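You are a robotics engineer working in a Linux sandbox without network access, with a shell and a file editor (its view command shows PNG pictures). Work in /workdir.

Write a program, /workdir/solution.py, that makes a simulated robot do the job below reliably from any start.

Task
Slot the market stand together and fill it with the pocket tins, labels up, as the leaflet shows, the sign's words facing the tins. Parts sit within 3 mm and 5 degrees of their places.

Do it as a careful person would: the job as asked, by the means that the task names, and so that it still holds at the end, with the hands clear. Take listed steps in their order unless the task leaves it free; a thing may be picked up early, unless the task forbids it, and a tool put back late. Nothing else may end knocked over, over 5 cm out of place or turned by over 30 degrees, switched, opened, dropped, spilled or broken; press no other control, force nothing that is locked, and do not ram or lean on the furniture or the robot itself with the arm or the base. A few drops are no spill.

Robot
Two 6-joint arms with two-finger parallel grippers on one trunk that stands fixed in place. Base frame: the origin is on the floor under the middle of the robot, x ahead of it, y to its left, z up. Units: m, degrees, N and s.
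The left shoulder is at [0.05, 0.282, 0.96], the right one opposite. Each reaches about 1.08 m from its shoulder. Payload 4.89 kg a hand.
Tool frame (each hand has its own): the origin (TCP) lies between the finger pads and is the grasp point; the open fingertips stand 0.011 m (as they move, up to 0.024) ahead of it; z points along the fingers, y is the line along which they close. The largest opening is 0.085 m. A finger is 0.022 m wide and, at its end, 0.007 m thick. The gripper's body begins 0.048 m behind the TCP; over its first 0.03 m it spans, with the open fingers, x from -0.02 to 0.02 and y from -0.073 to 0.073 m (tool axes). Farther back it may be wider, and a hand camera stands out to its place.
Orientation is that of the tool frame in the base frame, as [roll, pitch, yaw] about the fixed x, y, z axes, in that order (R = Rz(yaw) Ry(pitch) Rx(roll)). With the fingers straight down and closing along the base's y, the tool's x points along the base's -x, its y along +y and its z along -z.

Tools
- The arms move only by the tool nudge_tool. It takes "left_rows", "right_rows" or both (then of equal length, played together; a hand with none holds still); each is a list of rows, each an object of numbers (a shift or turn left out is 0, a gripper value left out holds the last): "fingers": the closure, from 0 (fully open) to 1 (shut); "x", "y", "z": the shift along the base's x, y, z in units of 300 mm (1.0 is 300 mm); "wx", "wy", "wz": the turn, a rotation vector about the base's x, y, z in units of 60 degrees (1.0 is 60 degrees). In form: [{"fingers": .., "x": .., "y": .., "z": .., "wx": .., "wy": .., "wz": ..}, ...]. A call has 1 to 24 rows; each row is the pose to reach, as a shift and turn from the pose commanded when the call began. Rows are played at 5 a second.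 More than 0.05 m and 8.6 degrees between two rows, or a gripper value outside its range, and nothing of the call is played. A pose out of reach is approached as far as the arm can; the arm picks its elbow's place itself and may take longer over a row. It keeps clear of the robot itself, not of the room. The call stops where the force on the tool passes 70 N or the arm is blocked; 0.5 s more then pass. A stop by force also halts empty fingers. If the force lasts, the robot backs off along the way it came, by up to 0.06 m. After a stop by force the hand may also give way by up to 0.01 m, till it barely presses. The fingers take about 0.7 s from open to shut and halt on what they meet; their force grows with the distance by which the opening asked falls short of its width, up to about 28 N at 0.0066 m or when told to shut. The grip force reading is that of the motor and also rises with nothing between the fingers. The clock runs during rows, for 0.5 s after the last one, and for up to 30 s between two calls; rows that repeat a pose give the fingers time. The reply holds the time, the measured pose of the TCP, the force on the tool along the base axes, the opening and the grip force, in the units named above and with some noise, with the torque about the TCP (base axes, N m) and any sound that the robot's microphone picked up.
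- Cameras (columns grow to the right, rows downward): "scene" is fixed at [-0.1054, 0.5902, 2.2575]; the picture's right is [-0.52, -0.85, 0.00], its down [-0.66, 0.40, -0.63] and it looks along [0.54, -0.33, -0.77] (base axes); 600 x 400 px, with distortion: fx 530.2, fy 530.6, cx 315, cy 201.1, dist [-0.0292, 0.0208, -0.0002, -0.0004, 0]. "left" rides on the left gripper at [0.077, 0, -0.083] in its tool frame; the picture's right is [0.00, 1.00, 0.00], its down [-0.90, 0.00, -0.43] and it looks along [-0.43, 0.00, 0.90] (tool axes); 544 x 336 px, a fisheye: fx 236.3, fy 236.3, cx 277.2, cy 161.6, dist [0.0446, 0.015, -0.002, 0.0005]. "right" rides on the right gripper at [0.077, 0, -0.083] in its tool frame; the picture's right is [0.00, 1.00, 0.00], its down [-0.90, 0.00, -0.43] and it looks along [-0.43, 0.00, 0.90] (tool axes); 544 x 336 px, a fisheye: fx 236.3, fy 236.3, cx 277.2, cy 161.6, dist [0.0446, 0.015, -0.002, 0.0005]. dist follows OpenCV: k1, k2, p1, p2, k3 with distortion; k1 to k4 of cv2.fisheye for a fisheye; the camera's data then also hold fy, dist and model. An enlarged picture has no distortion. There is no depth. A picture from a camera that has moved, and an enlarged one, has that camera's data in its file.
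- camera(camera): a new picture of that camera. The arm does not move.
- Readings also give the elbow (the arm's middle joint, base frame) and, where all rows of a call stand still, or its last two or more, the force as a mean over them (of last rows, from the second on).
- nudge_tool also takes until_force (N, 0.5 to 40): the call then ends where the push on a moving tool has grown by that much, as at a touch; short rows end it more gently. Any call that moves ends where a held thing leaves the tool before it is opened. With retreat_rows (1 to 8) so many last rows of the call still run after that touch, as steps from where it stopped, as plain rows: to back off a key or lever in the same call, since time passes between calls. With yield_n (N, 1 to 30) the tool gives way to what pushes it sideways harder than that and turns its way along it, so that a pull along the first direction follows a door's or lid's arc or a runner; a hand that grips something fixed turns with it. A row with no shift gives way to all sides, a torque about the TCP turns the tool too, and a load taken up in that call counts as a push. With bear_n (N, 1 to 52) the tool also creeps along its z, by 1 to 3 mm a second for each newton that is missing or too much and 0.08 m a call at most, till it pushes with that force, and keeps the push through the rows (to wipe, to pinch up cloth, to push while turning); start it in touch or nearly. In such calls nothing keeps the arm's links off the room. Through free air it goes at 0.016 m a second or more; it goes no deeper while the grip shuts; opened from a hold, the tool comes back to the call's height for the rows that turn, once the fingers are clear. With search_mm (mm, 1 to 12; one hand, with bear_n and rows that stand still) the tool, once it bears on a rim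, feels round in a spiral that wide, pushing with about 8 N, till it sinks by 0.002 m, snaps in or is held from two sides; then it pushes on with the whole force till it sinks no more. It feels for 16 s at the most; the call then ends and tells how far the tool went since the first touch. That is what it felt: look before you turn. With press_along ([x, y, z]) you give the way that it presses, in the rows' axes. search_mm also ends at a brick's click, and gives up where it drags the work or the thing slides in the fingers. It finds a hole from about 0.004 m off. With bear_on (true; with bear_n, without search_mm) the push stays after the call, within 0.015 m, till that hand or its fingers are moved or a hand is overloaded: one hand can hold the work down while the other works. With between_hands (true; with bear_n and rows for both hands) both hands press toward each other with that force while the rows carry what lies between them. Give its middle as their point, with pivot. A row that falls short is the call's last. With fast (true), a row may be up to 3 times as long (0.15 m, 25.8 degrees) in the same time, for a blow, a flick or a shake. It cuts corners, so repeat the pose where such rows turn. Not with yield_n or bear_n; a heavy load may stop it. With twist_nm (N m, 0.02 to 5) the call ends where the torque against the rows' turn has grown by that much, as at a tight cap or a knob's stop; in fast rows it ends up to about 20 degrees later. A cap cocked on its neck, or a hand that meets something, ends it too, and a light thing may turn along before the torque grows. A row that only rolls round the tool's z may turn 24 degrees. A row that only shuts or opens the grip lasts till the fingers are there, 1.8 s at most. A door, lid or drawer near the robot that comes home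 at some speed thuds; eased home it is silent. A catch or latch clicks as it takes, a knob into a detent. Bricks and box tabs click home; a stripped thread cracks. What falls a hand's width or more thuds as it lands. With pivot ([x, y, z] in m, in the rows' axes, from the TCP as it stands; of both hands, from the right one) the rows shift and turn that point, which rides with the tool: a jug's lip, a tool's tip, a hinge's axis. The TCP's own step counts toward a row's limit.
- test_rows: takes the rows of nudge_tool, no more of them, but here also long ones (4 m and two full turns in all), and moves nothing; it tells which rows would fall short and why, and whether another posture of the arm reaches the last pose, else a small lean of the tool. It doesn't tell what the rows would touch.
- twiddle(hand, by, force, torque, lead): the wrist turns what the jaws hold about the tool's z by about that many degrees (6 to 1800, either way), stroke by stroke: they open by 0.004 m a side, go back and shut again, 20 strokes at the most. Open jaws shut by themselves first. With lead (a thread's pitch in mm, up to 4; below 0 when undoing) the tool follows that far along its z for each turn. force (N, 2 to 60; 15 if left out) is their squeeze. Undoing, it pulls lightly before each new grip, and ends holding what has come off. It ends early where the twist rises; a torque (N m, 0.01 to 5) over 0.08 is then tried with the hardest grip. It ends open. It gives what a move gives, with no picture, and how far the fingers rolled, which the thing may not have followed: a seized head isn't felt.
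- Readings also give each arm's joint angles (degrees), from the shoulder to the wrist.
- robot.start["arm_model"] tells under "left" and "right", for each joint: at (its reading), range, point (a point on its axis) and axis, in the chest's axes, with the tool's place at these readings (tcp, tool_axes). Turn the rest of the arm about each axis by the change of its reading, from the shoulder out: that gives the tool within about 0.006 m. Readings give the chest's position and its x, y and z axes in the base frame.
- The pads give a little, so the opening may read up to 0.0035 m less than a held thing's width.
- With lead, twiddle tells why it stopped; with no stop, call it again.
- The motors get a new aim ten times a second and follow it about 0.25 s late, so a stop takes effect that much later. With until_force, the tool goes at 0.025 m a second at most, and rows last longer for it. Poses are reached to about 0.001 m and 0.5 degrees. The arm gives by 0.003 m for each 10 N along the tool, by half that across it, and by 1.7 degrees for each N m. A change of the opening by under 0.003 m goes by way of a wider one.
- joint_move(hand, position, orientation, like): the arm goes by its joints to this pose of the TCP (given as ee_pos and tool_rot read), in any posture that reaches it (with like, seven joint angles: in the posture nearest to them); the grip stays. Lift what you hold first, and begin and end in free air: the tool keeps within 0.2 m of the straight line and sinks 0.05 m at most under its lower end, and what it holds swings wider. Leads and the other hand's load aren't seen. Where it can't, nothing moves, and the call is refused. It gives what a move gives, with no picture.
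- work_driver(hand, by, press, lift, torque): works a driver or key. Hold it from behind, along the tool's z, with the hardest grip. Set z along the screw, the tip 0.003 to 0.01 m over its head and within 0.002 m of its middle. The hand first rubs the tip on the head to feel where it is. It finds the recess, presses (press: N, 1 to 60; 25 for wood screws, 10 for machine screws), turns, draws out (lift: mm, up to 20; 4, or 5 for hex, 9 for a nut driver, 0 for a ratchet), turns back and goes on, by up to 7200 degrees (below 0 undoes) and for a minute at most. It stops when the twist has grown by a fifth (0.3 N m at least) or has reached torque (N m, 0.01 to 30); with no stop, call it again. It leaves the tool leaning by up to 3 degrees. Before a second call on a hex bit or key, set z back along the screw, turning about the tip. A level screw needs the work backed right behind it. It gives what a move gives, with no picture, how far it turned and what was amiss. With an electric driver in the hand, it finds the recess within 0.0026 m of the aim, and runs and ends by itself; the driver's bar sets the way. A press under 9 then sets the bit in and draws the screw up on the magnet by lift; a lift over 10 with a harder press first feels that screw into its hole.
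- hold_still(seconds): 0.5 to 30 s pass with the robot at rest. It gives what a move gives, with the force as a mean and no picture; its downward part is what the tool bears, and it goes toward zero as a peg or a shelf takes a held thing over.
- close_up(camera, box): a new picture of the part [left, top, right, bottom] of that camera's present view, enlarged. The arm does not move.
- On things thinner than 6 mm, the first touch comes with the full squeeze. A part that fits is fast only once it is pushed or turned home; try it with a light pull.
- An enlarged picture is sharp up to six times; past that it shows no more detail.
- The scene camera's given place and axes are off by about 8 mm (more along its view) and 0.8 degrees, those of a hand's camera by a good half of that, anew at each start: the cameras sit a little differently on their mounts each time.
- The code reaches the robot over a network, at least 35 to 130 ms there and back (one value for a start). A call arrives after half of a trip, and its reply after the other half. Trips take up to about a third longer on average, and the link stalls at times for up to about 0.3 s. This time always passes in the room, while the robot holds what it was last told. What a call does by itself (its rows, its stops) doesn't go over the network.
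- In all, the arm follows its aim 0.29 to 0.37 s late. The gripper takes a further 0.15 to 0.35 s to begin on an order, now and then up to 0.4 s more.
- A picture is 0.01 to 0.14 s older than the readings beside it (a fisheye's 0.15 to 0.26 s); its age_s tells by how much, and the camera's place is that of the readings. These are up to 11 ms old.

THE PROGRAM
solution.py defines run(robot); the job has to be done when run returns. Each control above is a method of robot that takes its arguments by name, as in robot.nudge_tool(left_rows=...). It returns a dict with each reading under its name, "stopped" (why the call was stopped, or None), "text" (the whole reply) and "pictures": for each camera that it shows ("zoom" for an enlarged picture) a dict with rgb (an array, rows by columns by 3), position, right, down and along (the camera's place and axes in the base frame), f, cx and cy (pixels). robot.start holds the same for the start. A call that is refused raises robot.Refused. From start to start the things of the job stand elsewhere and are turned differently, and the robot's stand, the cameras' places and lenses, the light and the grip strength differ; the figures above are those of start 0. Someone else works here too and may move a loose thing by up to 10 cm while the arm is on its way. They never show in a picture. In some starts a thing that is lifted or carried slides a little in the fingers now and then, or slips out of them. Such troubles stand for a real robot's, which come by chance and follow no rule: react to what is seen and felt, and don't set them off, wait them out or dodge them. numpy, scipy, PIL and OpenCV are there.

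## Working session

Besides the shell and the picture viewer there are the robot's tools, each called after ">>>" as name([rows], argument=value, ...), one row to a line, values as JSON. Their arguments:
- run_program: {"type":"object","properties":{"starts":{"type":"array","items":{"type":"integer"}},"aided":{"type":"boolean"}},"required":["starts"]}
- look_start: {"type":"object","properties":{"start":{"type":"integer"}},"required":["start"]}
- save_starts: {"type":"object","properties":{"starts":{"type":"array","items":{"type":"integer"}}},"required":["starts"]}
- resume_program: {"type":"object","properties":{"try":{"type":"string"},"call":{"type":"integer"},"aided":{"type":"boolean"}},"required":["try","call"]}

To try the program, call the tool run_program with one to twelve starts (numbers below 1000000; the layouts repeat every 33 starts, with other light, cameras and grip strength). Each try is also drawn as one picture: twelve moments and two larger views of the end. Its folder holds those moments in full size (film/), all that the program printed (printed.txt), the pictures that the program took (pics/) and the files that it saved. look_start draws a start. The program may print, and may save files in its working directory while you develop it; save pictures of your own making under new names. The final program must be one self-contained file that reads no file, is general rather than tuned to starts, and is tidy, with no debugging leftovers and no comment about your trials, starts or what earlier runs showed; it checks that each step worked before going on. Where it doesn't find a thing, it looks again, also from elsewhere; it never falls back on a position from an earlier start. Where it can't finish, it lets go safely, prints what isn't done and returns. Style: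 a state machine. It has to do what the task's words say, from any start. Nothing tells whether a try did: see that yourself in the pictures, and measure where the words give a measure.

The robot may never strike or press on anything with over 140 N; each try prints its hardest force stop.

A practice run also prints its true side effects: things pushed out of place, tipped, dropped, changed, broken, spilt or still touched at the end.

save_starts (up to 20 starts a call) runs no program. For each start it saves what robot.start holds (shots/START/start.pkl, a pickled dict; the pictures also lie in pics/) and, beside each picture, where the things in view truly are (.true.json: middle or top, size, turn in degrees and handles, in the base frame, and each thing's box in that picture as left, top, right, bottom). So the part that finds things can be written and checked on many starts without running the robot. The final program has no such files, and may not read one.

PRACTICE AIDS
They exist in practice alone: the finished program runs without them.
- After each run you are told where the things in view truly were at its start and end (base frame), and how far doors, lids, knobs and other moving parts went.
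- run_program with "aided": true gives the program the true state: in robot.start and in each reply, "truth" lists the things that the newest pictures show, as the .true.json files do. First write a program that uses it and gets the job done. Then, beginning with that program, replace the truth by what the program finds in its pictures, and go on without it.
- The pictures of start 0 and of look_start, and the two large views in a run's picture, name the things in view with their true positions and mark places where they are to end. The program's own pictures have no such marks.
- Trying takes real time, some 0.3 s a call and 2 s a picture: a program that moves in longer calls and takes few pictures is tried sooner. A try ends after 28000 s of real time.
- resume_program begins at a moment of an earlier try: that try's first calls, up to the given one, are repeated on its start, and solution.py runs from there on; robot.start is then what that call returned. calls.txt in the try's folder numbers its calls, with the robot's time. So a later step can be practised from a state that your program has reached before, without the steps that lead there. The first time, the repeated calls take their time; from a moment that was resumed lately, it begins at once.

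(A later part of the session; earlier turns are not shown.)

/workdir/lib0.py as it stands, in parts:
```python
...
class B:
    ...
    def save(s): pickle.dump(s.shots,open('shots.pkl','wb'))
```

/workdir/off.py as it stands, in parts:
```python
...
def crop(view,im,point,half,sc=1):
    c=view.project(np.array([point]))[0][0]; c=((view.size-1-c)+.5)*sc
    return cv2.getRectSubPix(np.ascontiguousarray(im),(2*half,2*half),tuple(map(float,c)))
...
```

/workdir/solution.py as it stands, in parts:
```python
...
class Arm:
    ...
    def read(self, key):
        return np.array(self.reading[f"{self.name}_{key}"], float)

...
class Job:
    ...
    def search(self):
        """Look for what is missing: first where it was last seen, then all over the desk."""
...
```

>>> run_program(starts=[3305,6614,9917,13230,16508,19810,23112,26428,29732,33001,36309,39620])

```text
start 3305: the program ran to its end; ended at 667 s after 308 calls; force stops 0; side effects: none; picture: runs/045_start3305/film.png
truly, at the start (base frame, m): stand plinth middle [0.662, 0.523, 0.751], turned -45.0 degrees; stepped side middle [0.923, 0.261, 0.825], turned -45.0 degrees; stepped side middle [0.96, 0.224, 0.825], turned -45.0 degrees; tin shelf middle [0.369, 0.785, 0.762], turned 44.0 degrees; calendula pocket tin middle [0.837, 0.342, 0.758], turned -45.0 degrees; calendula pocket tin middle [0.822, 0.243, 0.758], turned -8.0 degrees; calendula pocket tin middle [0.601, 0.335, 0.749], turned 86.0 degrees; tin shelf middle [0.423, 0.729, 0.762], turned 44.0 degrees; comfrey pocket tin middle [0.704, 0.216, 0.749], turned 100.0 degrees; comfrey pocket tin middle [0.795, 0.167, 0.754], turned 131.0 degrees; comfrey pocket tin middle [0.682, 0.294, 0.756], turned 161.0 degrees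; tin shelf middle [0.478, 0.673, 0.762], turned 44.0 degrees; lavender pocket tin middle [0.794, 0.384, 0.758], turned 155.0 degrees; lavender pocket tin middle [0.78, 0.285, 0.758], turned -168.0 degrees; lavender pocket tin middle [0.936, 0.356, 0.758], turned -131.0 degrees; green sign middle [0.527, 0.623, 0.78], turned 44.0 degrees
truly, at the end (base frame, m): stand plinth middle [0.662, 0.523, 0.751], turned -45.0 degrees; stepped side middle [0.598, 0.598, 0.824], turned -45.0 degrees; stepped side middle [0.735, 0.459, 0.824], turned -45.0 degrees; tin shelf middle [0.616, 0.479, 0.787], turned -45.0 degrees; calendula pocket tin middle [0.659, 0.437, 0.797], turned -30.0 degrees; calendula pocket tin middle [0.617, 0.479, 0.797], turned 22.0 degrees; calendula pocket tin middle [0.574, 0.52, 0.797], turned 115.0 degrees; tin shelf middle [0.657, 0.519, 0.817], turned -45.0 degrees; comfrey pocket tin middle [0.615, 0.562, 0.827], turned 130.0 degrees; comfrey pocket tin middle [0.699, 0.476, 0.827], turned 159.0 degrees; comfrey pocket tin middle [0.658, 0.519, 0.827], turned -168.0 degrees; tin shelf middle [0.699, 0.561, 0.847], turned -45.0 degrees; lavender pocket tin middle [0.699, 0.56, 0.857], turned -160.0 degrees; lavender pocket tin middle [0.656, 0.603, 0.857], turned -108.0 degrees; lavender pocket tin middle [0.74, 0.519, 0.857], turned -117.0 degrees; green sign middle [0.729, 0.589, 0.899], turned -46.0 degrees
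The stand is assembled and filled.

start 6614: the program ran to its end; ended at 641 s after 302 calls; force stops 0; side effects: none; picture: runs/045_start6614/film.png
truly, at the start (base frame, m): stand plinth middle [0.629, -0.556, 0.751], turned -135.0 degrees; stepped side middle [0.364, -0.824, 0.825], turned -135.0 degrees; stepped side middle [0.327, -0.861, 0.825], turned -135.0 degrees; tin shelf middle [0.894, -0.271, 0.762], turned -44.0 degrees; calendula pocket tin middle [0.445, -0.738, 0.758], turned -135.0 degrees; calendula pocket tin middle [0.279, -0.691, 0.754], turned 10.0 degrees; calendula pocket tin middle [0.474, -0.688, 0.758], turned -55.0 degrees; tin shelf middle [0.841, -0.328, 0.762], turned -44.0 degrees; comfrey pocket tin middle [0.31, -0.61, 0.749], turned -151.0 degrees; comfrey pocket tin middle [0.384, -0.538, 0.749], turned 170.0 degrees; comfrey pocket tin middle [0.501, -0.794, 0.758], turned 39.0 degrees; tin shelf middle [0.787, -0.384, 0.762], turned -44.0 degrees; lavender pocket tin middle [0.445, -0.613, 0.758], turned 177.0 degrees; lavender pocket tin middle [0.379, -0.649, 0.758], turned 131.0 degrees; lavender pocket tin middle [0.459, -0.837, 0.758], turned 139.0 degrees; green sign middle [0.738, -0.435, 0.78], turned -44.0 degrees
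truly, at the end (base frame, m): stand plinth middle [0.629, -0.556, 0.751], turned -135.0 degrees; stepped side middle [0.703, -0.491, 0.824], turned -135.0 degrees; stepped side middle [0.565, -0.63, 0.824], turned -135.0 degrees; tin shelf middle [0.584, -0.511, 0.787], turned 45.0 degrees; calendula pocket tin middle [0.626, -0.468, 0.797], turned -75.0 degrees; calendula pocket tin middle [0.54, -0.553, 0.797], turned -154.0 degrees; calendula pocket tin middle [0.584, -0.511, 0.797], turned -40.0 degrees; tin shelf middle [0.625, -0.552, 0.817], turned 45.0 degrees; comfrey pocket tin middle [0.582, -0.594, 0.827], turned 29.0 degrees; comfrey pocket tin middle [0.625, -0.551, 0.827], turned -55.0 degrees; comfrey pocket tin middle [0.668, -0.509, 0.827], turned 24.0 degrees; tin shelf middle [0.666, -0.593, 0.847], turned 45.0 degrees; lavender pocket tin middle [0.665, -0.593, 0.857], turned 162.0 degrees; lavender pocket tin middle [0.623, -0.635, 0.857], turned 176.0 degrees; lavender pocket tin middle [0.707, -0.55, 0.857], turned 169.0 degrees; green sign middle [0.696, -0.621, 0.899], turned -135.0 degrees
The stand is assembled and filled.

start 9917: the program ran to its end; ended at 666 s after 309 calls; force stops 0; side effects: none; picture: runs/045_start9917/film.png
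truly, at the start (base frame, m): stand plinth middle [0.665, -0.52, 0.751], turned -135.0 degrees; stepped side middle [0.402, -0.781, 0.825], turned -135.0 degrees; stepped side middle [0.366, -0.818, 0.825], turned -135.0 degrees; tin shelf middle [0.928, -0.21, 0.762], turned -42.0 degrees; calendula pocket tin middle [0.483, -0.695, 0.758], turned -135.0 degrees; calendula pocket tin middle [0.293, -0.625, 0.749], turned 165.0 degrees; calendula pocket tin middle [0.465, -0.576, 0.758], turned 30.0 degrees; tin shelf middle [0.876, -0.268, 0.762], turned -42.0 degrees; comfrey pocket tin middle [0.487, -0.441, 0.749], turned -72.0 degrees; comfrey pocket tin middle [0.356, -0.564, 0.749], turned 101.0 degrees; comfrey pocket tin middle [0.383, -0.686, 0.758], turned -61.0 degrees; tin shelf middle [0.824, -0.326, 0.762], turned -42.0 degrees; lavender pocket tin middle [0.525, -0.653, 0.758], turned 65.0 degrees; lavender pocket tin middle [0.594, -0.363, 0.749], turned -122.0 degrees; lavender pocket tin middle [0.497, -0.794, 0.758], turned 139.0 degrees; green sign middle [0.778, -0.379, 0.78], turned -42.0 degrees
truly, at the end (base frame, m): stand plinth middle [0.665, -0.52, 0.751], turned -135.0 degrees; stepped side middle [0.739, -0.457, 0.824], turned -135.0 degrees; stepped side middle [0.6, -0.594, 0.824], turned -135.0 degrees; tin shelf middle [0.62, -0.475, 0.787], turned 45.0 degrees; calendula pocket tin middle [0.662, -0.434, 0.797], turned -151.0 degrees; calendula pocket tin middle [0.577, -0.517, 0.797], turned -15.0 degrees; calendula pocket tin middle [0.62, -0.476, 0.797], turned 29.0 degrees; tin shelf middle [0.661, -0.516, 0.817], turned 45.0 degrees; comfrey pocket tin middle [0.704, -0.474, 0.827], turned -88.0 degrees; comfrey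 pocket tin middle [0.618, -0.558, 0.827], turned -94.0 degrees; comfrey pocket tin middle [0.661, -0.516, 0.827], turned -32.0 degrees; tin shelf middle [0.702, -0.557, 0.847], turned 44.0 degrees; lavender pocket tin middle [0.659, -0.598, 0.857], turned 35.0 degrees; lavender pocket tin middle [0.701, -0.556, 0.857], turned -137.0 degrees; lavender pocket tin middle [0.744, -0.515, 0.857], turned 168.0 degrees; green sign middle [0.732, -0.586, 0.899], turned -135.0 degrees
The stand is assembled and filled.

start 13230: the program ran to its end; ended at 630 s after 296 calls; force stops 0; side effects: none; picture: runs/045_start13230/film.png
truly, at the start (base frame, m): stand plinth middle [0.665, -0.52, 0.751], turned -135.0 degrees; stepped side middle [0.402, -0.781, 0.825], turned -135.0 degrees; stepped side middle [0.366, -0.818, 0.825], turned -135.0 degrees; tin shelf middle [0.936, -0.224, 0.762], turned -46.0 degrees; calendula pocket tin middle [0.483, -0.695, 0.758], turned -135.0 degrees; calendula pocket tin middle [0.374, -0.684, 0.758], turned -165.0 degrees; calendula pocket tin middle [0.582, -0.709, 0.758], turned -61.0 degrees; tin shelf middle [0.88, -0.278, 0.762], turned -46.0 degrees; comfrey pocket tin middle [0.469, -0.596, 0.758], turned -35.0 degrees; comfrey pocket tin middle [0.384, -0.535, 0.749], turned -157.0 degrees; comfrey pocket tin middle [0.54, -0.752, 0.758], turned 39.0 degrees; tin shelf middle [0.824, -0.332, 0.762], turned -46.0 degrees; lavender pocket tin middle [0.481, -0.469, 0.749], turned -30.0 degrees; lavender pocket tin middle [0.426, -0.639, 0.758], turned 102.0 degrees; lavender pocket tin middle [0.497, -0.794, 0.758], turned 139.0 degrees; green sign middle [0.773, -0.381, 0.78], turned -46.0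 degrees
truly, at the end (base frame, m): stand plinth middle [0.665, -0.52, 0.751], turned -135.0 degrees; stepped side middle [0.739, -0.457, 0.824], turned -135.0 degrees; stepped side middle [0.601, -0.595, 0.824], turned -135.0 degrees; tin shelf middle [0.62, -0.476, 0.787], turned 45.0 degrees; calendula pocket tin middle [0.664, -0.434, 0.797], turned -120.0 degrees; calendula pocket tin middle [0.577, -0.518, 0.797], turned -105.0 degrees; calendula pocket tin middle [0.62, -0.476, 0.797], turned -76.0 degrees; tin shelf middle [0.661, -0.517, 0.817], turned 45.0 degrees; comfrey pocket tin middle [0.704, -0.475, 0.827], turned -50.0 degrees; comfrey pocket tin middle [0.618, -0.559, 0.827], turned -22.0 degrees; comfrey pocket tin middle [0.661, -0.517, 0.827], turned 24.0 degrees; tin shelf middle [0.702, -0.558, 0.847], turned 45.0 degrees; lavender pocket tin middle [0.66, -0.601, 0.857], turned -75.0 degrees; lavender pocket tin middle [0.743, -0.516, 0.857], turned 117.0 degrees; lavender pocket tin middle [0.701, -0.559, 0.857], turned 169.0 degrees; green sign middle [0.732, -0.586, 0.899], turned -135.0 degrees
The stand is assembled and filled.

start 16508: the program ran to its end; ended at 814 s after 362 calls; force stops 0; side effects: none; picture: runs/045_start16508/film.png
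truly, at the start (base frame, m): stand plinth middle [0.888, -0.048, 0.751], turned -90.0 degrees; stepped side middle [0.887, -0.418, 0.825], turned -90.0 degrees; stepped side middle [0.887, -0.47, 0.825], turned -90.0 degrees; tin shelf middle [0.878, 0.361, 0.762], turned -4.0 degrees; calendula pocket tin middle [0.883, -0.3, 0.758], turned -90.0 degrees; calendula pocket tin middle [0.69, -0.331, 0.749], turned -94.0 degrees; calendula pocket tin middle [0.706, -0.168, 0.749], turned 157.0 degrees; tin shelf middle [0.872, 0.283, 0.762], turned -4.0 degrees; comfrey pocket tin middle [0.806, -0.2, 0.756], turned 83.0 degrees; comfrey pocket tin middle [0.883, -0.36, 0.758], turned 47.0 degrees; comfrey pocket tin middle [0.694, 0.007, 0.749], turned -100.0 degrees; tin shelf middle [0.867, 0.206, 0.762], turned -4.0 degrees; lavender pocket tin middle [0.869, -0.238, 0.758], turned -83.0 degrees; lavender pocket tin middle [0.736, -0.259, 0.755], turned -120.0 degrees; lavender pocket tin middle [0.803, -0.341, 0.758], turned -55.0 degrees; green sign middle [0.861, 0.136, 0.78], turned -4.0 degrees
truly, at the end (base frame, m): stand plinth middle [0.888, -0.048, 0.751], turned -90.0 degrees; stepped side middle [0.896, 0.05, 0.824], turned -90.0 degrees; stepped side middle [0.895, -0.146, 0.824], turned -90.0 degrees; tin shelf middle [0.824, -0.048, 0.787], turned -90.0 degrees; calendula pocket tin middle [0.825, -0.107, 0.797], turned -120.0 degrees; calendula pocket tin middle [0.825, -0.047, 0.797], turned -80.0 degrees; calendula pocket tin middle [0.824, 0.013, 0.797], turned 172.0 degrees; tin shelf middle [0.882, -0.048, 0.817], turned -90.0 degrees; comfrey pocket tin middle [0.882, -0.109, 0.827], turned 24.0 degrees; comfrey pocket tin middle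 [0.881, -0.048, 0.827], turned 76.0 degrees; comfrey pocket tin middle [0.882, 0.012, 0.827], turned -101.0 degrees; tin shelf middle [0.94, -0.049, 0.847], turned 90.0 degrees; lavender pocket tin middle [0.94, -0.108, 0.857], turned -83.0 degrees; lavender pocket tin middle [0.942, 0.011, 0.857], turned -106.0 degrees; lavender pocket tin middle [0.941, -0.049, 0.857], turned -25.0 degrees; green sign middle [0.983, -0.049, 0.899], turned -90.0 degrees
The stand is assembled and filled.

start 19810: the program ran to its end; ended at 833 s after 374 calls; force stops 0; side effects: none; picture: runs/045_start19810/film.png
truly, at the start (base frame, m): stand plinth middle [0.888, -0.048, 0.751], turned -90.0 degrees; stepped side middle [0.887, -0.418, 0.825], turned -90.0 degrees; stepped side middle [0.887, -0.47, 0.825], turned -90.0 degrees; tin shelf middle [0.867, 0.35, 0.762], turned 4.0 degrees; calendula pocket tin middle [0.883, -0.3, 0.758], turned -90.0 degrees; calendula pocket tin middle [0.718, 0.007, 0.749], turned 169.0 degrees; calendula pocket tin middle [0.731, -0.235, 0.754], turned 94.0 degrees; tin shelf middle [0.873, 0.272, 0.762], turned 4.0 degrees; comfrey pocket tin middle [0.724, -0.164, 0.749], turned 120.0 degrees; comfrey pocket tin middle [0.822, -0.341, 0.758], turned -96.0 degrees; comfrey pocket tin middle [0.963, -0.3, 0.758], turned 84.0 degrees; tin shelf middle [0.878, 0.194, 0.762], turned 4.0 degrees; lavender pocket tin middle [0.71, -0.3, 0.749], turned -111.0 degrees; lavender pocket tin middle [0.827, -0.213, 0.758], turned -23.0 degrees; lavender pocket tin middle [0.963, -0.36, 0.758], turned -176.0 degrees; green sign middle [0.884, 0.124, 0.78], turned 4.0 degrees
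truly, at the end (base frame, m): stand plinth middle [0.888, -0.048, 0.751], turned -90.0 degrees; stepped side middle [0.895, 0.05, 0.824], turned -90.0 degrees; stepped side middle [0.895, -0.146, 0.824], turned -90.0 degrees; tin shelf middle [0.824, -0.048, 0.787], turned -90.0 degrees; calendula pocket tin middle [0.822, -0.108, 0.797], turned -60.0 degrees; calendula pocket tin middle [0.824, -0.047, 0.797], turned 166.0 degrees; calendula pocket tin middle [0.824, 0.013, 0.797], turned 108.0 degrees; tin shelf middle [0.882, -0.048, 0.817], turned -90.0 degrees; comfrey pocket tin middle [0.882, 0.013, 0.827], turned 134.0 degrees; comfrey pocket tin middle [0.882, -0.048, 0.827], turned -96.0 degrees; comfrey pocket tin middle [0.882, -0.107, 0.827], turned 69.0 degrees; tin shelf middle [0.94, -0.048, 0.847], turned 90.0 degrees; lavender pocket tin middle [0.941, 0.013, 0.857], turned -97.0 degrees; lavender pocket tin middle [0.941, -0.047, 0.857], turned -10.0 degrees; lavender pocket tin middle [0.94, -0.108, 0.857], turned -145.0 degrees; green sign middle [0.982, -0.049, 0.899], turned -90.0 degrees
The stand is assembled and filled.

start 23112: the program ran to its end; ended at 695 s after 320 calls; force stops 0; side effects: none; picture: runs/045_start23112/film.png
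truly, at the start (base frame, m): stand plinth middle [0.888, -0.048, 0.751], turned -90.0 degrees; stepped side middle [0.892, -0.411, 0.825], turned -93.0 degrees; stepped side middle [0.89, -0.462, 0.825], turned -93.0 degrees; tin shelf middle [0.869, 0.354, 0.762], turned -2.0 degrees; calendula pocket tin middle [0.894, -0.292, 0.758], turned -93.0 degrees; calendula pocket tin middle [0.798, -0.299, 0.758], turned -64.0 degrees; calendula pocket tin middle [0.977, -0.237, 0.758], turned -19.0 degrees; tin shelf middle [0.866, 0.276, 0.762], turned -2.0 degrees; comfrey pocket tin middle [0.718, 0.04, 0.749], turned 154.0 degrees; comfrey pocket tin middle [0.891, -0.352, 0.758], turned 44.0 degrees; comfrey pocket tin middle [0.974, -0.296, 0.758], turned 81.0 degrees; tin shelf middle [0.863, 0.199, 0.762], turned -2.0 degrees; lavender pocket tin middle [0.857, -0.217, 0.758], turned -158.0 degrees; lavender pocket tin middle [0.717, -0.152, 0.749], turned 125.0 degrees; lavender pocket tin middle [0.971, -0.356, 0.758], turned -179.0 degrees; green sign middle [0.86, 0.129, 0.78], turned -2.0 degrees
truly, at the end (base frame, m): stand plinth middle [0.888, -0.048, 0.751], turned -90.0 degrees; stepped side middle [0.895, -0.146, 0.824], turned -90.0 degrees; stepped side middle [0.896, 0.05, 0.824], turned -90.0 degrees; tin shelf middle [0.824, -0.048, 0.787], turned -90.0 degrees; calendula pocket tin middle [0.825, -0.048, 0.797], turned -107.0 degrees; calendula pocket tin middle [0.826, 0.012, 0.797], turned -49.0 degrees; calendula pocket tin middle [0.824, -0.107, 0.797], turned -49.0 degrees; tin shelf middle [0.883, -0.049, 0.817], turned -90.0 degrees; comfrey pocket tin middle [0.883, 0.011, 0.827], turned 154.0 degrees; comfrey pocket tin middle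 [0.883, -0.049, 0.827], turned 59.0 degrees; comfrey pocket tin middle [0.883, -0.108, 0.827], turned 95.0 degrees; tin shelf middle [0.941, -0.049, 0.847], turned 90.0 degrees; lavender pocket tin middle [0.941, -0.049, 0.857], turned -158.0 degrees; lavender pocket tin middle [0.941, 0.011, 0.857], turned 140.0 degrees; lavender pocket tin middle [0.941, -0.109, 0.857], turned -164.0 degrees; green sign middle [0.983, -0.049, 0.899], turned -90.0 degrees
The stand is assembled and filled.

start 26428: the program ran to its end; ended at 795 s after 361 calls; force stops 0; side effects: none; picture: runs/045_start26428/film.png
truly, at the start (base frame, m): stand plinth middle [0.888, 0.002, 0.751], turned -90.0 degrees; stepped side middle [0.87, -0.376, 0.825], turned -97.0 degrees; stepped side middle [0.864, -0.427, 0.825], turned -97.0 degrees; tin shelf middle [0.887, 0.387, 0.762], turned -3.0 degrees; calendula pocket tin middle [0.882, -0.258, 0.758], turned -97.0 degrees; calendula pocket tin middle [0.728, -0.287, 0.755], turned 26.0 degrees; calendula pocket tin middle [0.969, -0.209, 0.758], turned -23.0 degrees; tin shelf middle [0.882, 0.309, 0.762], turned -3.0 degrees; comfrey pocket tin middle [0.707, 0.055, 0.749], turned -37.0 degrees; comfrey pocket tin middle [0.712, -0.366, 0.754], turned -150.0 degrees; comfrey pocket tin middle [0.88, -0.197, 0.758], turned 159.0 degrees; tin shelf middle [0.878, 0.231, 0.762], turned -3.0 degrees; lavender pocket tin middle [0.806, -0.214, 0.758], turned -103.0 degrees; lavender pocket tin middle [0.749, -0.186, 0.757], turned 83.0 degrees; lavender pocket tin middle [0.953, -0.328, 0.758], turned 177.0 degrees; green sign middle [0.874, 0.161, 0.78], turned -3.0 degrees
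truly, at the end (base frame, m): stand plinth middle [0.888, 0.002, 0.751], turned -90.0 degrees; stepped side middle [0.895, -0.096, 0.824], turned -90.0 degrees; stepped side middle [0.895, 0.1, 0.824], turned -90.0 degrees; tin shelf middle [0.824, 0.002, 0.787], turned -90.0 degrees; calendula pocket tin middle [0.824, 0.002, 0.797], turned -86.0 degrees; calendula pocket tin middle [0.824, 0.061, 0.797], turned 42.0 degrees; calendula pocket tin middle [0.824, -0.059, 0.797], turned -8.0 degrees; tin shelf middle [0.882, 0.002, 0.817], turned -90.0 degrees; comfrey pocket tin middle [0.882, 0.001, 0.827], turned -37.0 degrees; comfrey pocket tin middle [0.882, 0.061, 0.827], turned -122.0 degrees; comfrey pocket tin middle [0.881, -0.058, 0.827], turned 159.0 degrees; tin shelf middle [0.94, 0.002, 0.847], turned -90.0 degrees; lavender pocket tin middle [0.939, 0.001, 0.857], turned -87.0 degrees; lavender pocket tin middle [0.94, 0.062, 0.857], turned 95.0 degrees; lavender pocket tin middle [0.938, -0.058, 0.857], turned -168.0 degrees; green sign middle [0.982, 0.001, 0.899], turned -90.0 degrees
The stand is assembled and filled.

start 29732: the program ran to its end; ended at 715 s after 332 calls; force stops 0; side effects: none; picture: runs/045_start29732/film.png
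truly, at the start (base frame, m): stand plinth middle [0.888, -0.048, 0.751], turned -90.0 degrees; stepped side middle [0.898, -0.408, 0.825], turned -88.0 degrees; stepped side middle [0.9, -0.46, 0.825], turned -88.0 degrees; tin shelf middle [0.873, 0.36, 0.762], turned 0.0 degrees; calendula pocket tin middle [0.717, -0.342, 0.749], turned 155.0 degrees; calendula pocket tin middle [0.71, -0.199, 0.749], turned 93.0 degrees; calendula pocket tin middle [0.723, -0.1, 0.749], turned -106.0 degrees; tin shelf middle [0.874, 0.282, 0.762], turned 0.0 degrees; comfrey pocket tin middle [0.709, -0.274, 0.749], turned 88.0 degrees; comfrey pocket tin middle [0.888, -0.261, 0.758], turned 97.0 degrees; comfrey pocket tin middle [0.969, -0.287, 0.758], turned 86.0 degrees; tin shelf middle [0.874, 0.204, 0.762], turned 0.0 degrees; lavender pocket tin middle [0.784, -0.208, 0.758], turned 95.0 degrees; lavender pocket tin middle [0.838, -0.327, 0.758], turned 9.0 degrees; lavender pocket tin middle [0.972, -0.347, 0.758], turned -174.0 degrees; green sign middle [0.875, 0.134, 0.78], turned 0.0 degrees
truly, at the end (base frame, m): stand plinth middle [0.888, -0.048, 0.751], turned -90.0 degrees; stepped side middle [0.894, 0.05, 0.824], turned -90.0 degrees; stepped side middle [0.895, -0.146, 0.824], turned -90.0 degrees; tin shelf middle [0.824, -0.048, 0.787], turned -90.0 degrees; calendula pocket tin middle [0.824, -0.049, 0.797], turned -176.0 degrees; calendula pocket tin middle [0.823, 0.011, 0.797], turned 109.0 degrees; calendula pocket tin middle [0.824, -0.109, 0.797], turned -121.0 degrees; tin shelf middle [0.882, -0.048, 0.817], turned -90.0 degrees; comfrey pocket tin middle [0.882, 0.012, 0.827], turned 103.0 degrees; comfrey pocket tin middle [0.882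, -0.048, 0.827], turned 97.0 degrees; comfrey pocket tin middle [0.882, -0.107, 0.827], turned 57.0 degrees; tin shelf middle [0.939, -0.048, 0.847], turned 90.0 degrees; lavender pocket tin middle [0.94, 0.013, 0.857], turned 94.0 degrees; lavender pocket tin middle [0.939, -0.048, 0.857], turned 39.0 degrees; lavender pocket tin middle [0.94, -0.109, 0.857], turned -158.0 degrees; green sign middle [0.982, -0.049, 0.899], turned -90.0 degrees
The stand is assembled and filled.

start 33001: the program ran to its end; ended at 697 s after 321 calls; force stops 0; side effects: none; picture: runs/045_start33001/film.png
truly, at the start (base frame, m): stand plinth middle [0.838, 0.002, 0.751], turned -90.0 degrees; stepped side middle [0.837, -0.368, 0.825], turned -90.0 degrees; stepped side middle [0.837, -0.42, 0.825], turned -90.0 degrees; tin shelf middle [0.815, 0.404, 0.762], turned 5.0 degrees; calendula pocket tin middle [1.01, -0.338, 0.749], turned 90.0 degrees; calendula pocket tin middle [0.753, -0.31, 0.758], turned -53.0 degrees; calendula pocket tin middle [0.913, -0.19, 0.758], turned -16.0 degrees; tin shelf middle [0.822, 0.327, 0.762], turned 5.0 degrees; comfrey pocket tin middle [0.683, -0.383, 0.754], turned 65.0 degrees; comfrey pocket tin middle [0.665, -0.313, 0.749], turned 136.0 degrees; comfrey pocket tin middle [0.685, -0.195, 0.755], turned 91.0 degrees; tin shelf middle [0.829, 0.249, 0.762], turned 5.0 degrees; lavender pocket tin middle [0.833, -0.19, 0.758], turned 110.0 degrees; lavender pocket tin middle [0.753, -0.25, 0.758], turned 147.0 degrees; lavender pocket tin middle [0.913, -0.31, 0.758], turned -176.0 degrees; green sign middle [0.835, 0.179, 0.78], turned 5.0 degrees
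truly, at the end (base frame, m): stand plinth middle [0.838, 0.002, 0.751], turned -90.0 degrees; stepped side middle [0.845, 0.1, 0.824], turned -90.0 degrees; stepped side middle [0.845, -0.096, 0.824], turned -90.0 degrees; tin shelf middle [0.774, 0.002, 0.787], turned -90.0 degrees; calendula pocket tin middle [0.774, -0.059, 0.797], turned 120.0 degrees; calendula pocket tin middle [0.774, 0.062, 0.797], turned -68.0 degrees; calendula pocket tin middle [0.773, 0.003, 0.797], turned -31.0 degrees; tin shelf middle [0.832, 0.002, 0.817], turned -90.0 degrees; comfrey pocket tin middle [0.832, 0.061, 0.827], turned 110.0 degrees; comfrey pocket tin middle [0.831, -0.058, 0.827], turned 150.0 degrees; comfrey pocket tin middle [0.831, 0.002, 0.827], turned 107.0 degrees; tin shelf middle [0.89, 0.002, 0.847], turned -90.0 degrees; lavender pocket tin middle [0.889, 0.002, 0.857], turned 125.0 degrees; lavender pocket tin middle [0.89, 0.062, 0.857], turned 162.0 degrees; lavender pocket tin middle [0.889, -0.058, 0.857], turned -176.0 degrees; green sign middle [0.932, 0.001, 0.899], turned -90.0 degrees
The stand is assembled and filled.

start 36309: the program ran to its end; ended at 696 s after 354 calls; force stops 0; side effects: none; picture: runs/045_start36309/film.png
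truly, at the start (base frame, m): stand plinth middle [0.838, 0.002, 0.751], turned -90.0 degrees; stepped side middle [0.837, -0.368, 0.825], turned -90.0 degrees; stepped side middle [0.837, -0.42, 0.825], turned -90.0 degrees; tin shelf middle [0.804, 0.41, 0.762], turned 8.0 degrees; calendula pocket tin middle [0.65, -0.004, 0.749], turned -72.0 degrees; calendula pocket tin middle [0.689, -0.355, 0.756], turned 166.0 degrees; calendula pocket tin middle [0.913, -0.19, 0.758], turned -16.0 degrees; tin shelf middle [0.815, 0.333, 0.762], turned 8.0 degrees; comfrey pocket tin middle [0.651, -0.274, 0.749], turned -98.0 degrees; comfrey pocket tin middle [0.716, -0.16, 0.758], turned 105.0 degrees; comfrey pocket tin middle [0.913, -0.25, 0.758], turned 84.0 degrees; tin shelf middle [0.825, 0.256, 0.762], turned 8.0 degrees; lavender pocket tin middle [0.784, -0.173, 0.758], turned -108.0 degrees; lavender pocket tin middle [0.753, -0.25, 0.758], turned 147.0 degrees; lavender pocket tin middle [0.913, -0.31, 0.758], turned -176.0 degrees; green sign middle [0.835, 0.186, 0.78], turned 8.0 degrees
truly, at the end (base frame, m): stand plinth middle [0.838, 0.002, 0.751], turned -90.0 degrees; stepped side middle [0.846, 0.1, 0.824], turned -90.0 degrees; stepped side middle [0.845, -0.096, 0.824], turned -90.0 degrees; tin shelf middle [0.774, 0.002, 0.787], turned -90.0 degrees; calendula pocket tin middle [0.774, 0.063, 0.797], turned -72.0 degrees; calendula pocket tin middle [0.773, 0.001, 0.797], turned -159.0 degrees; calendula pocket tin middle [0.773, -0.057, 0.797], turned -31.0 degrees; tin shelf middle [0.832, 0.002, 0.817], turned -91.0 degrees; comfrey pocket tin middle [0.833, 0.063, 0.827], turned -84.0 degrees; comfrey pocket tin middle [0.832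, 0.002, 0.827], turned 120.0 degrees; comfrey pocket tin middle [0.831, -0.058, 0.827], turned 73.0 degrees; tin shelf middle [0.89, 0.002, 0.847], turned -90.0 degrees; lavender pocket tin middle [0.889, 0.002, 0.857], turned -93.0 degrees; lavender pocket tin middle [0.891, 0.063, 0.857], turned 162.0 degrees; lavender pocket tin middle [0.888, -0.059, 0.857], turned -174.0 degrees; green sign middle [0.932, 0.001, 0.899], turned -90.0 degrees
The stand is assembled and filled.

start 39620: the program ran to its end; ended at 723 s after 327 calls; force stops 0; side effects: none; picture: runs/045_start39620/film.png
truly, at the start (base frame, m): stand plinth middle [0.838, -0.048, 0.751], turned -90.0 degrees; stepped side middle [0.837, -0.418, 0.825], turned -90.0 degrees; stepped side middle [0.837, -0.47, 0.825], turned -90.0 degrees; tin shelf middle [0.82, 0.348, 0.762], turned 3.0 degrees; calendula pocket tin middle [0.833, -0.3, 0.758], turned -90.0 degrees; calendula pocket tin middle [0.649, -0.329, 0.749], turned 176.0 degrees; calendula pocket tin middle [0.913, -0.24, 0.758], turned -16.0 degrees; tin shelf middle [0.825, 0.27, 0.762], turned 3.0 degrees; comfrey pocket tin middle [0.658, 0.029, 0.749], turned 117.0 degrees; comfrey pocket tin middle [0.648, -0.162, 0.749], turned 179.0 degrees; comfrey pocket tin middle [0.913, -0.3, 0.758], turned 84.0 degrees; tin shelf middle [0.829, 0.192, 0.762], turned 3.0 degrees; lavender pocket tin middle [0.817, -0.218, 0.758], turned 61.0 degrees; lavender pocket tin middle [0.653, -0.235, 0.749], turned -135.0 degrees; lavender pocket tin middle [0.742, -0.322, 0.758], turned 121.0 degrees; green sign middle [0.832, 0.122, 0.78], turned 3.0 degrees
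truly, at the end (base frame, m): stand plinth middle [0.838, -0.048, 0.751], turned -90.0 degrees; stepped side middle [0.845, 0.05, 0.824], turned -90.0 degrees; stepped side middle [0.846, -0.146, 0.824], turned -90.0 degrees; tin shelf middle [0.774, -0.049, 0.787], turned -90.0 degrees; calendula pocket tin middle [0.773, -0.048, 0.797], turned -75.0 degrees; calendula pocket tin middle [0.774, 0.012, 0.797], turned -170.0 degrees; calendula pocket tin middle [0.774, -0.108, 0.797], turned -47.0 degrees; tin shelf middle [0.832, -0.049, 0.817], turned -90.0 degrees; comfrey pocket tin middle [0.831, -0.049, 0.827], turned 118.0 degrees; comfrey pocket tin middle [0.832, 0.012, 0.827], turned 180.0 degrees; comfrey pocket tin middle [0.833, -0.108, 0.827], turned 84.0 degrees; tin shelf middle [0.89, -0.049, 0.847], turned -90.0 degrees; lavender pocket tin middle [0.89, -0.109, 0.857], turned 2.0 degrees; lavender pocket tin middle [0.889, 0.011, 0.857], turned -121.0 degrees; lavender pocket tin middle [0.89, -0.048, 0.857], turned 136.0 degrees; green sign middle [0.932, -0.049, 0.899], turned -90.0 degrees
The stand is assembled and filled.
```

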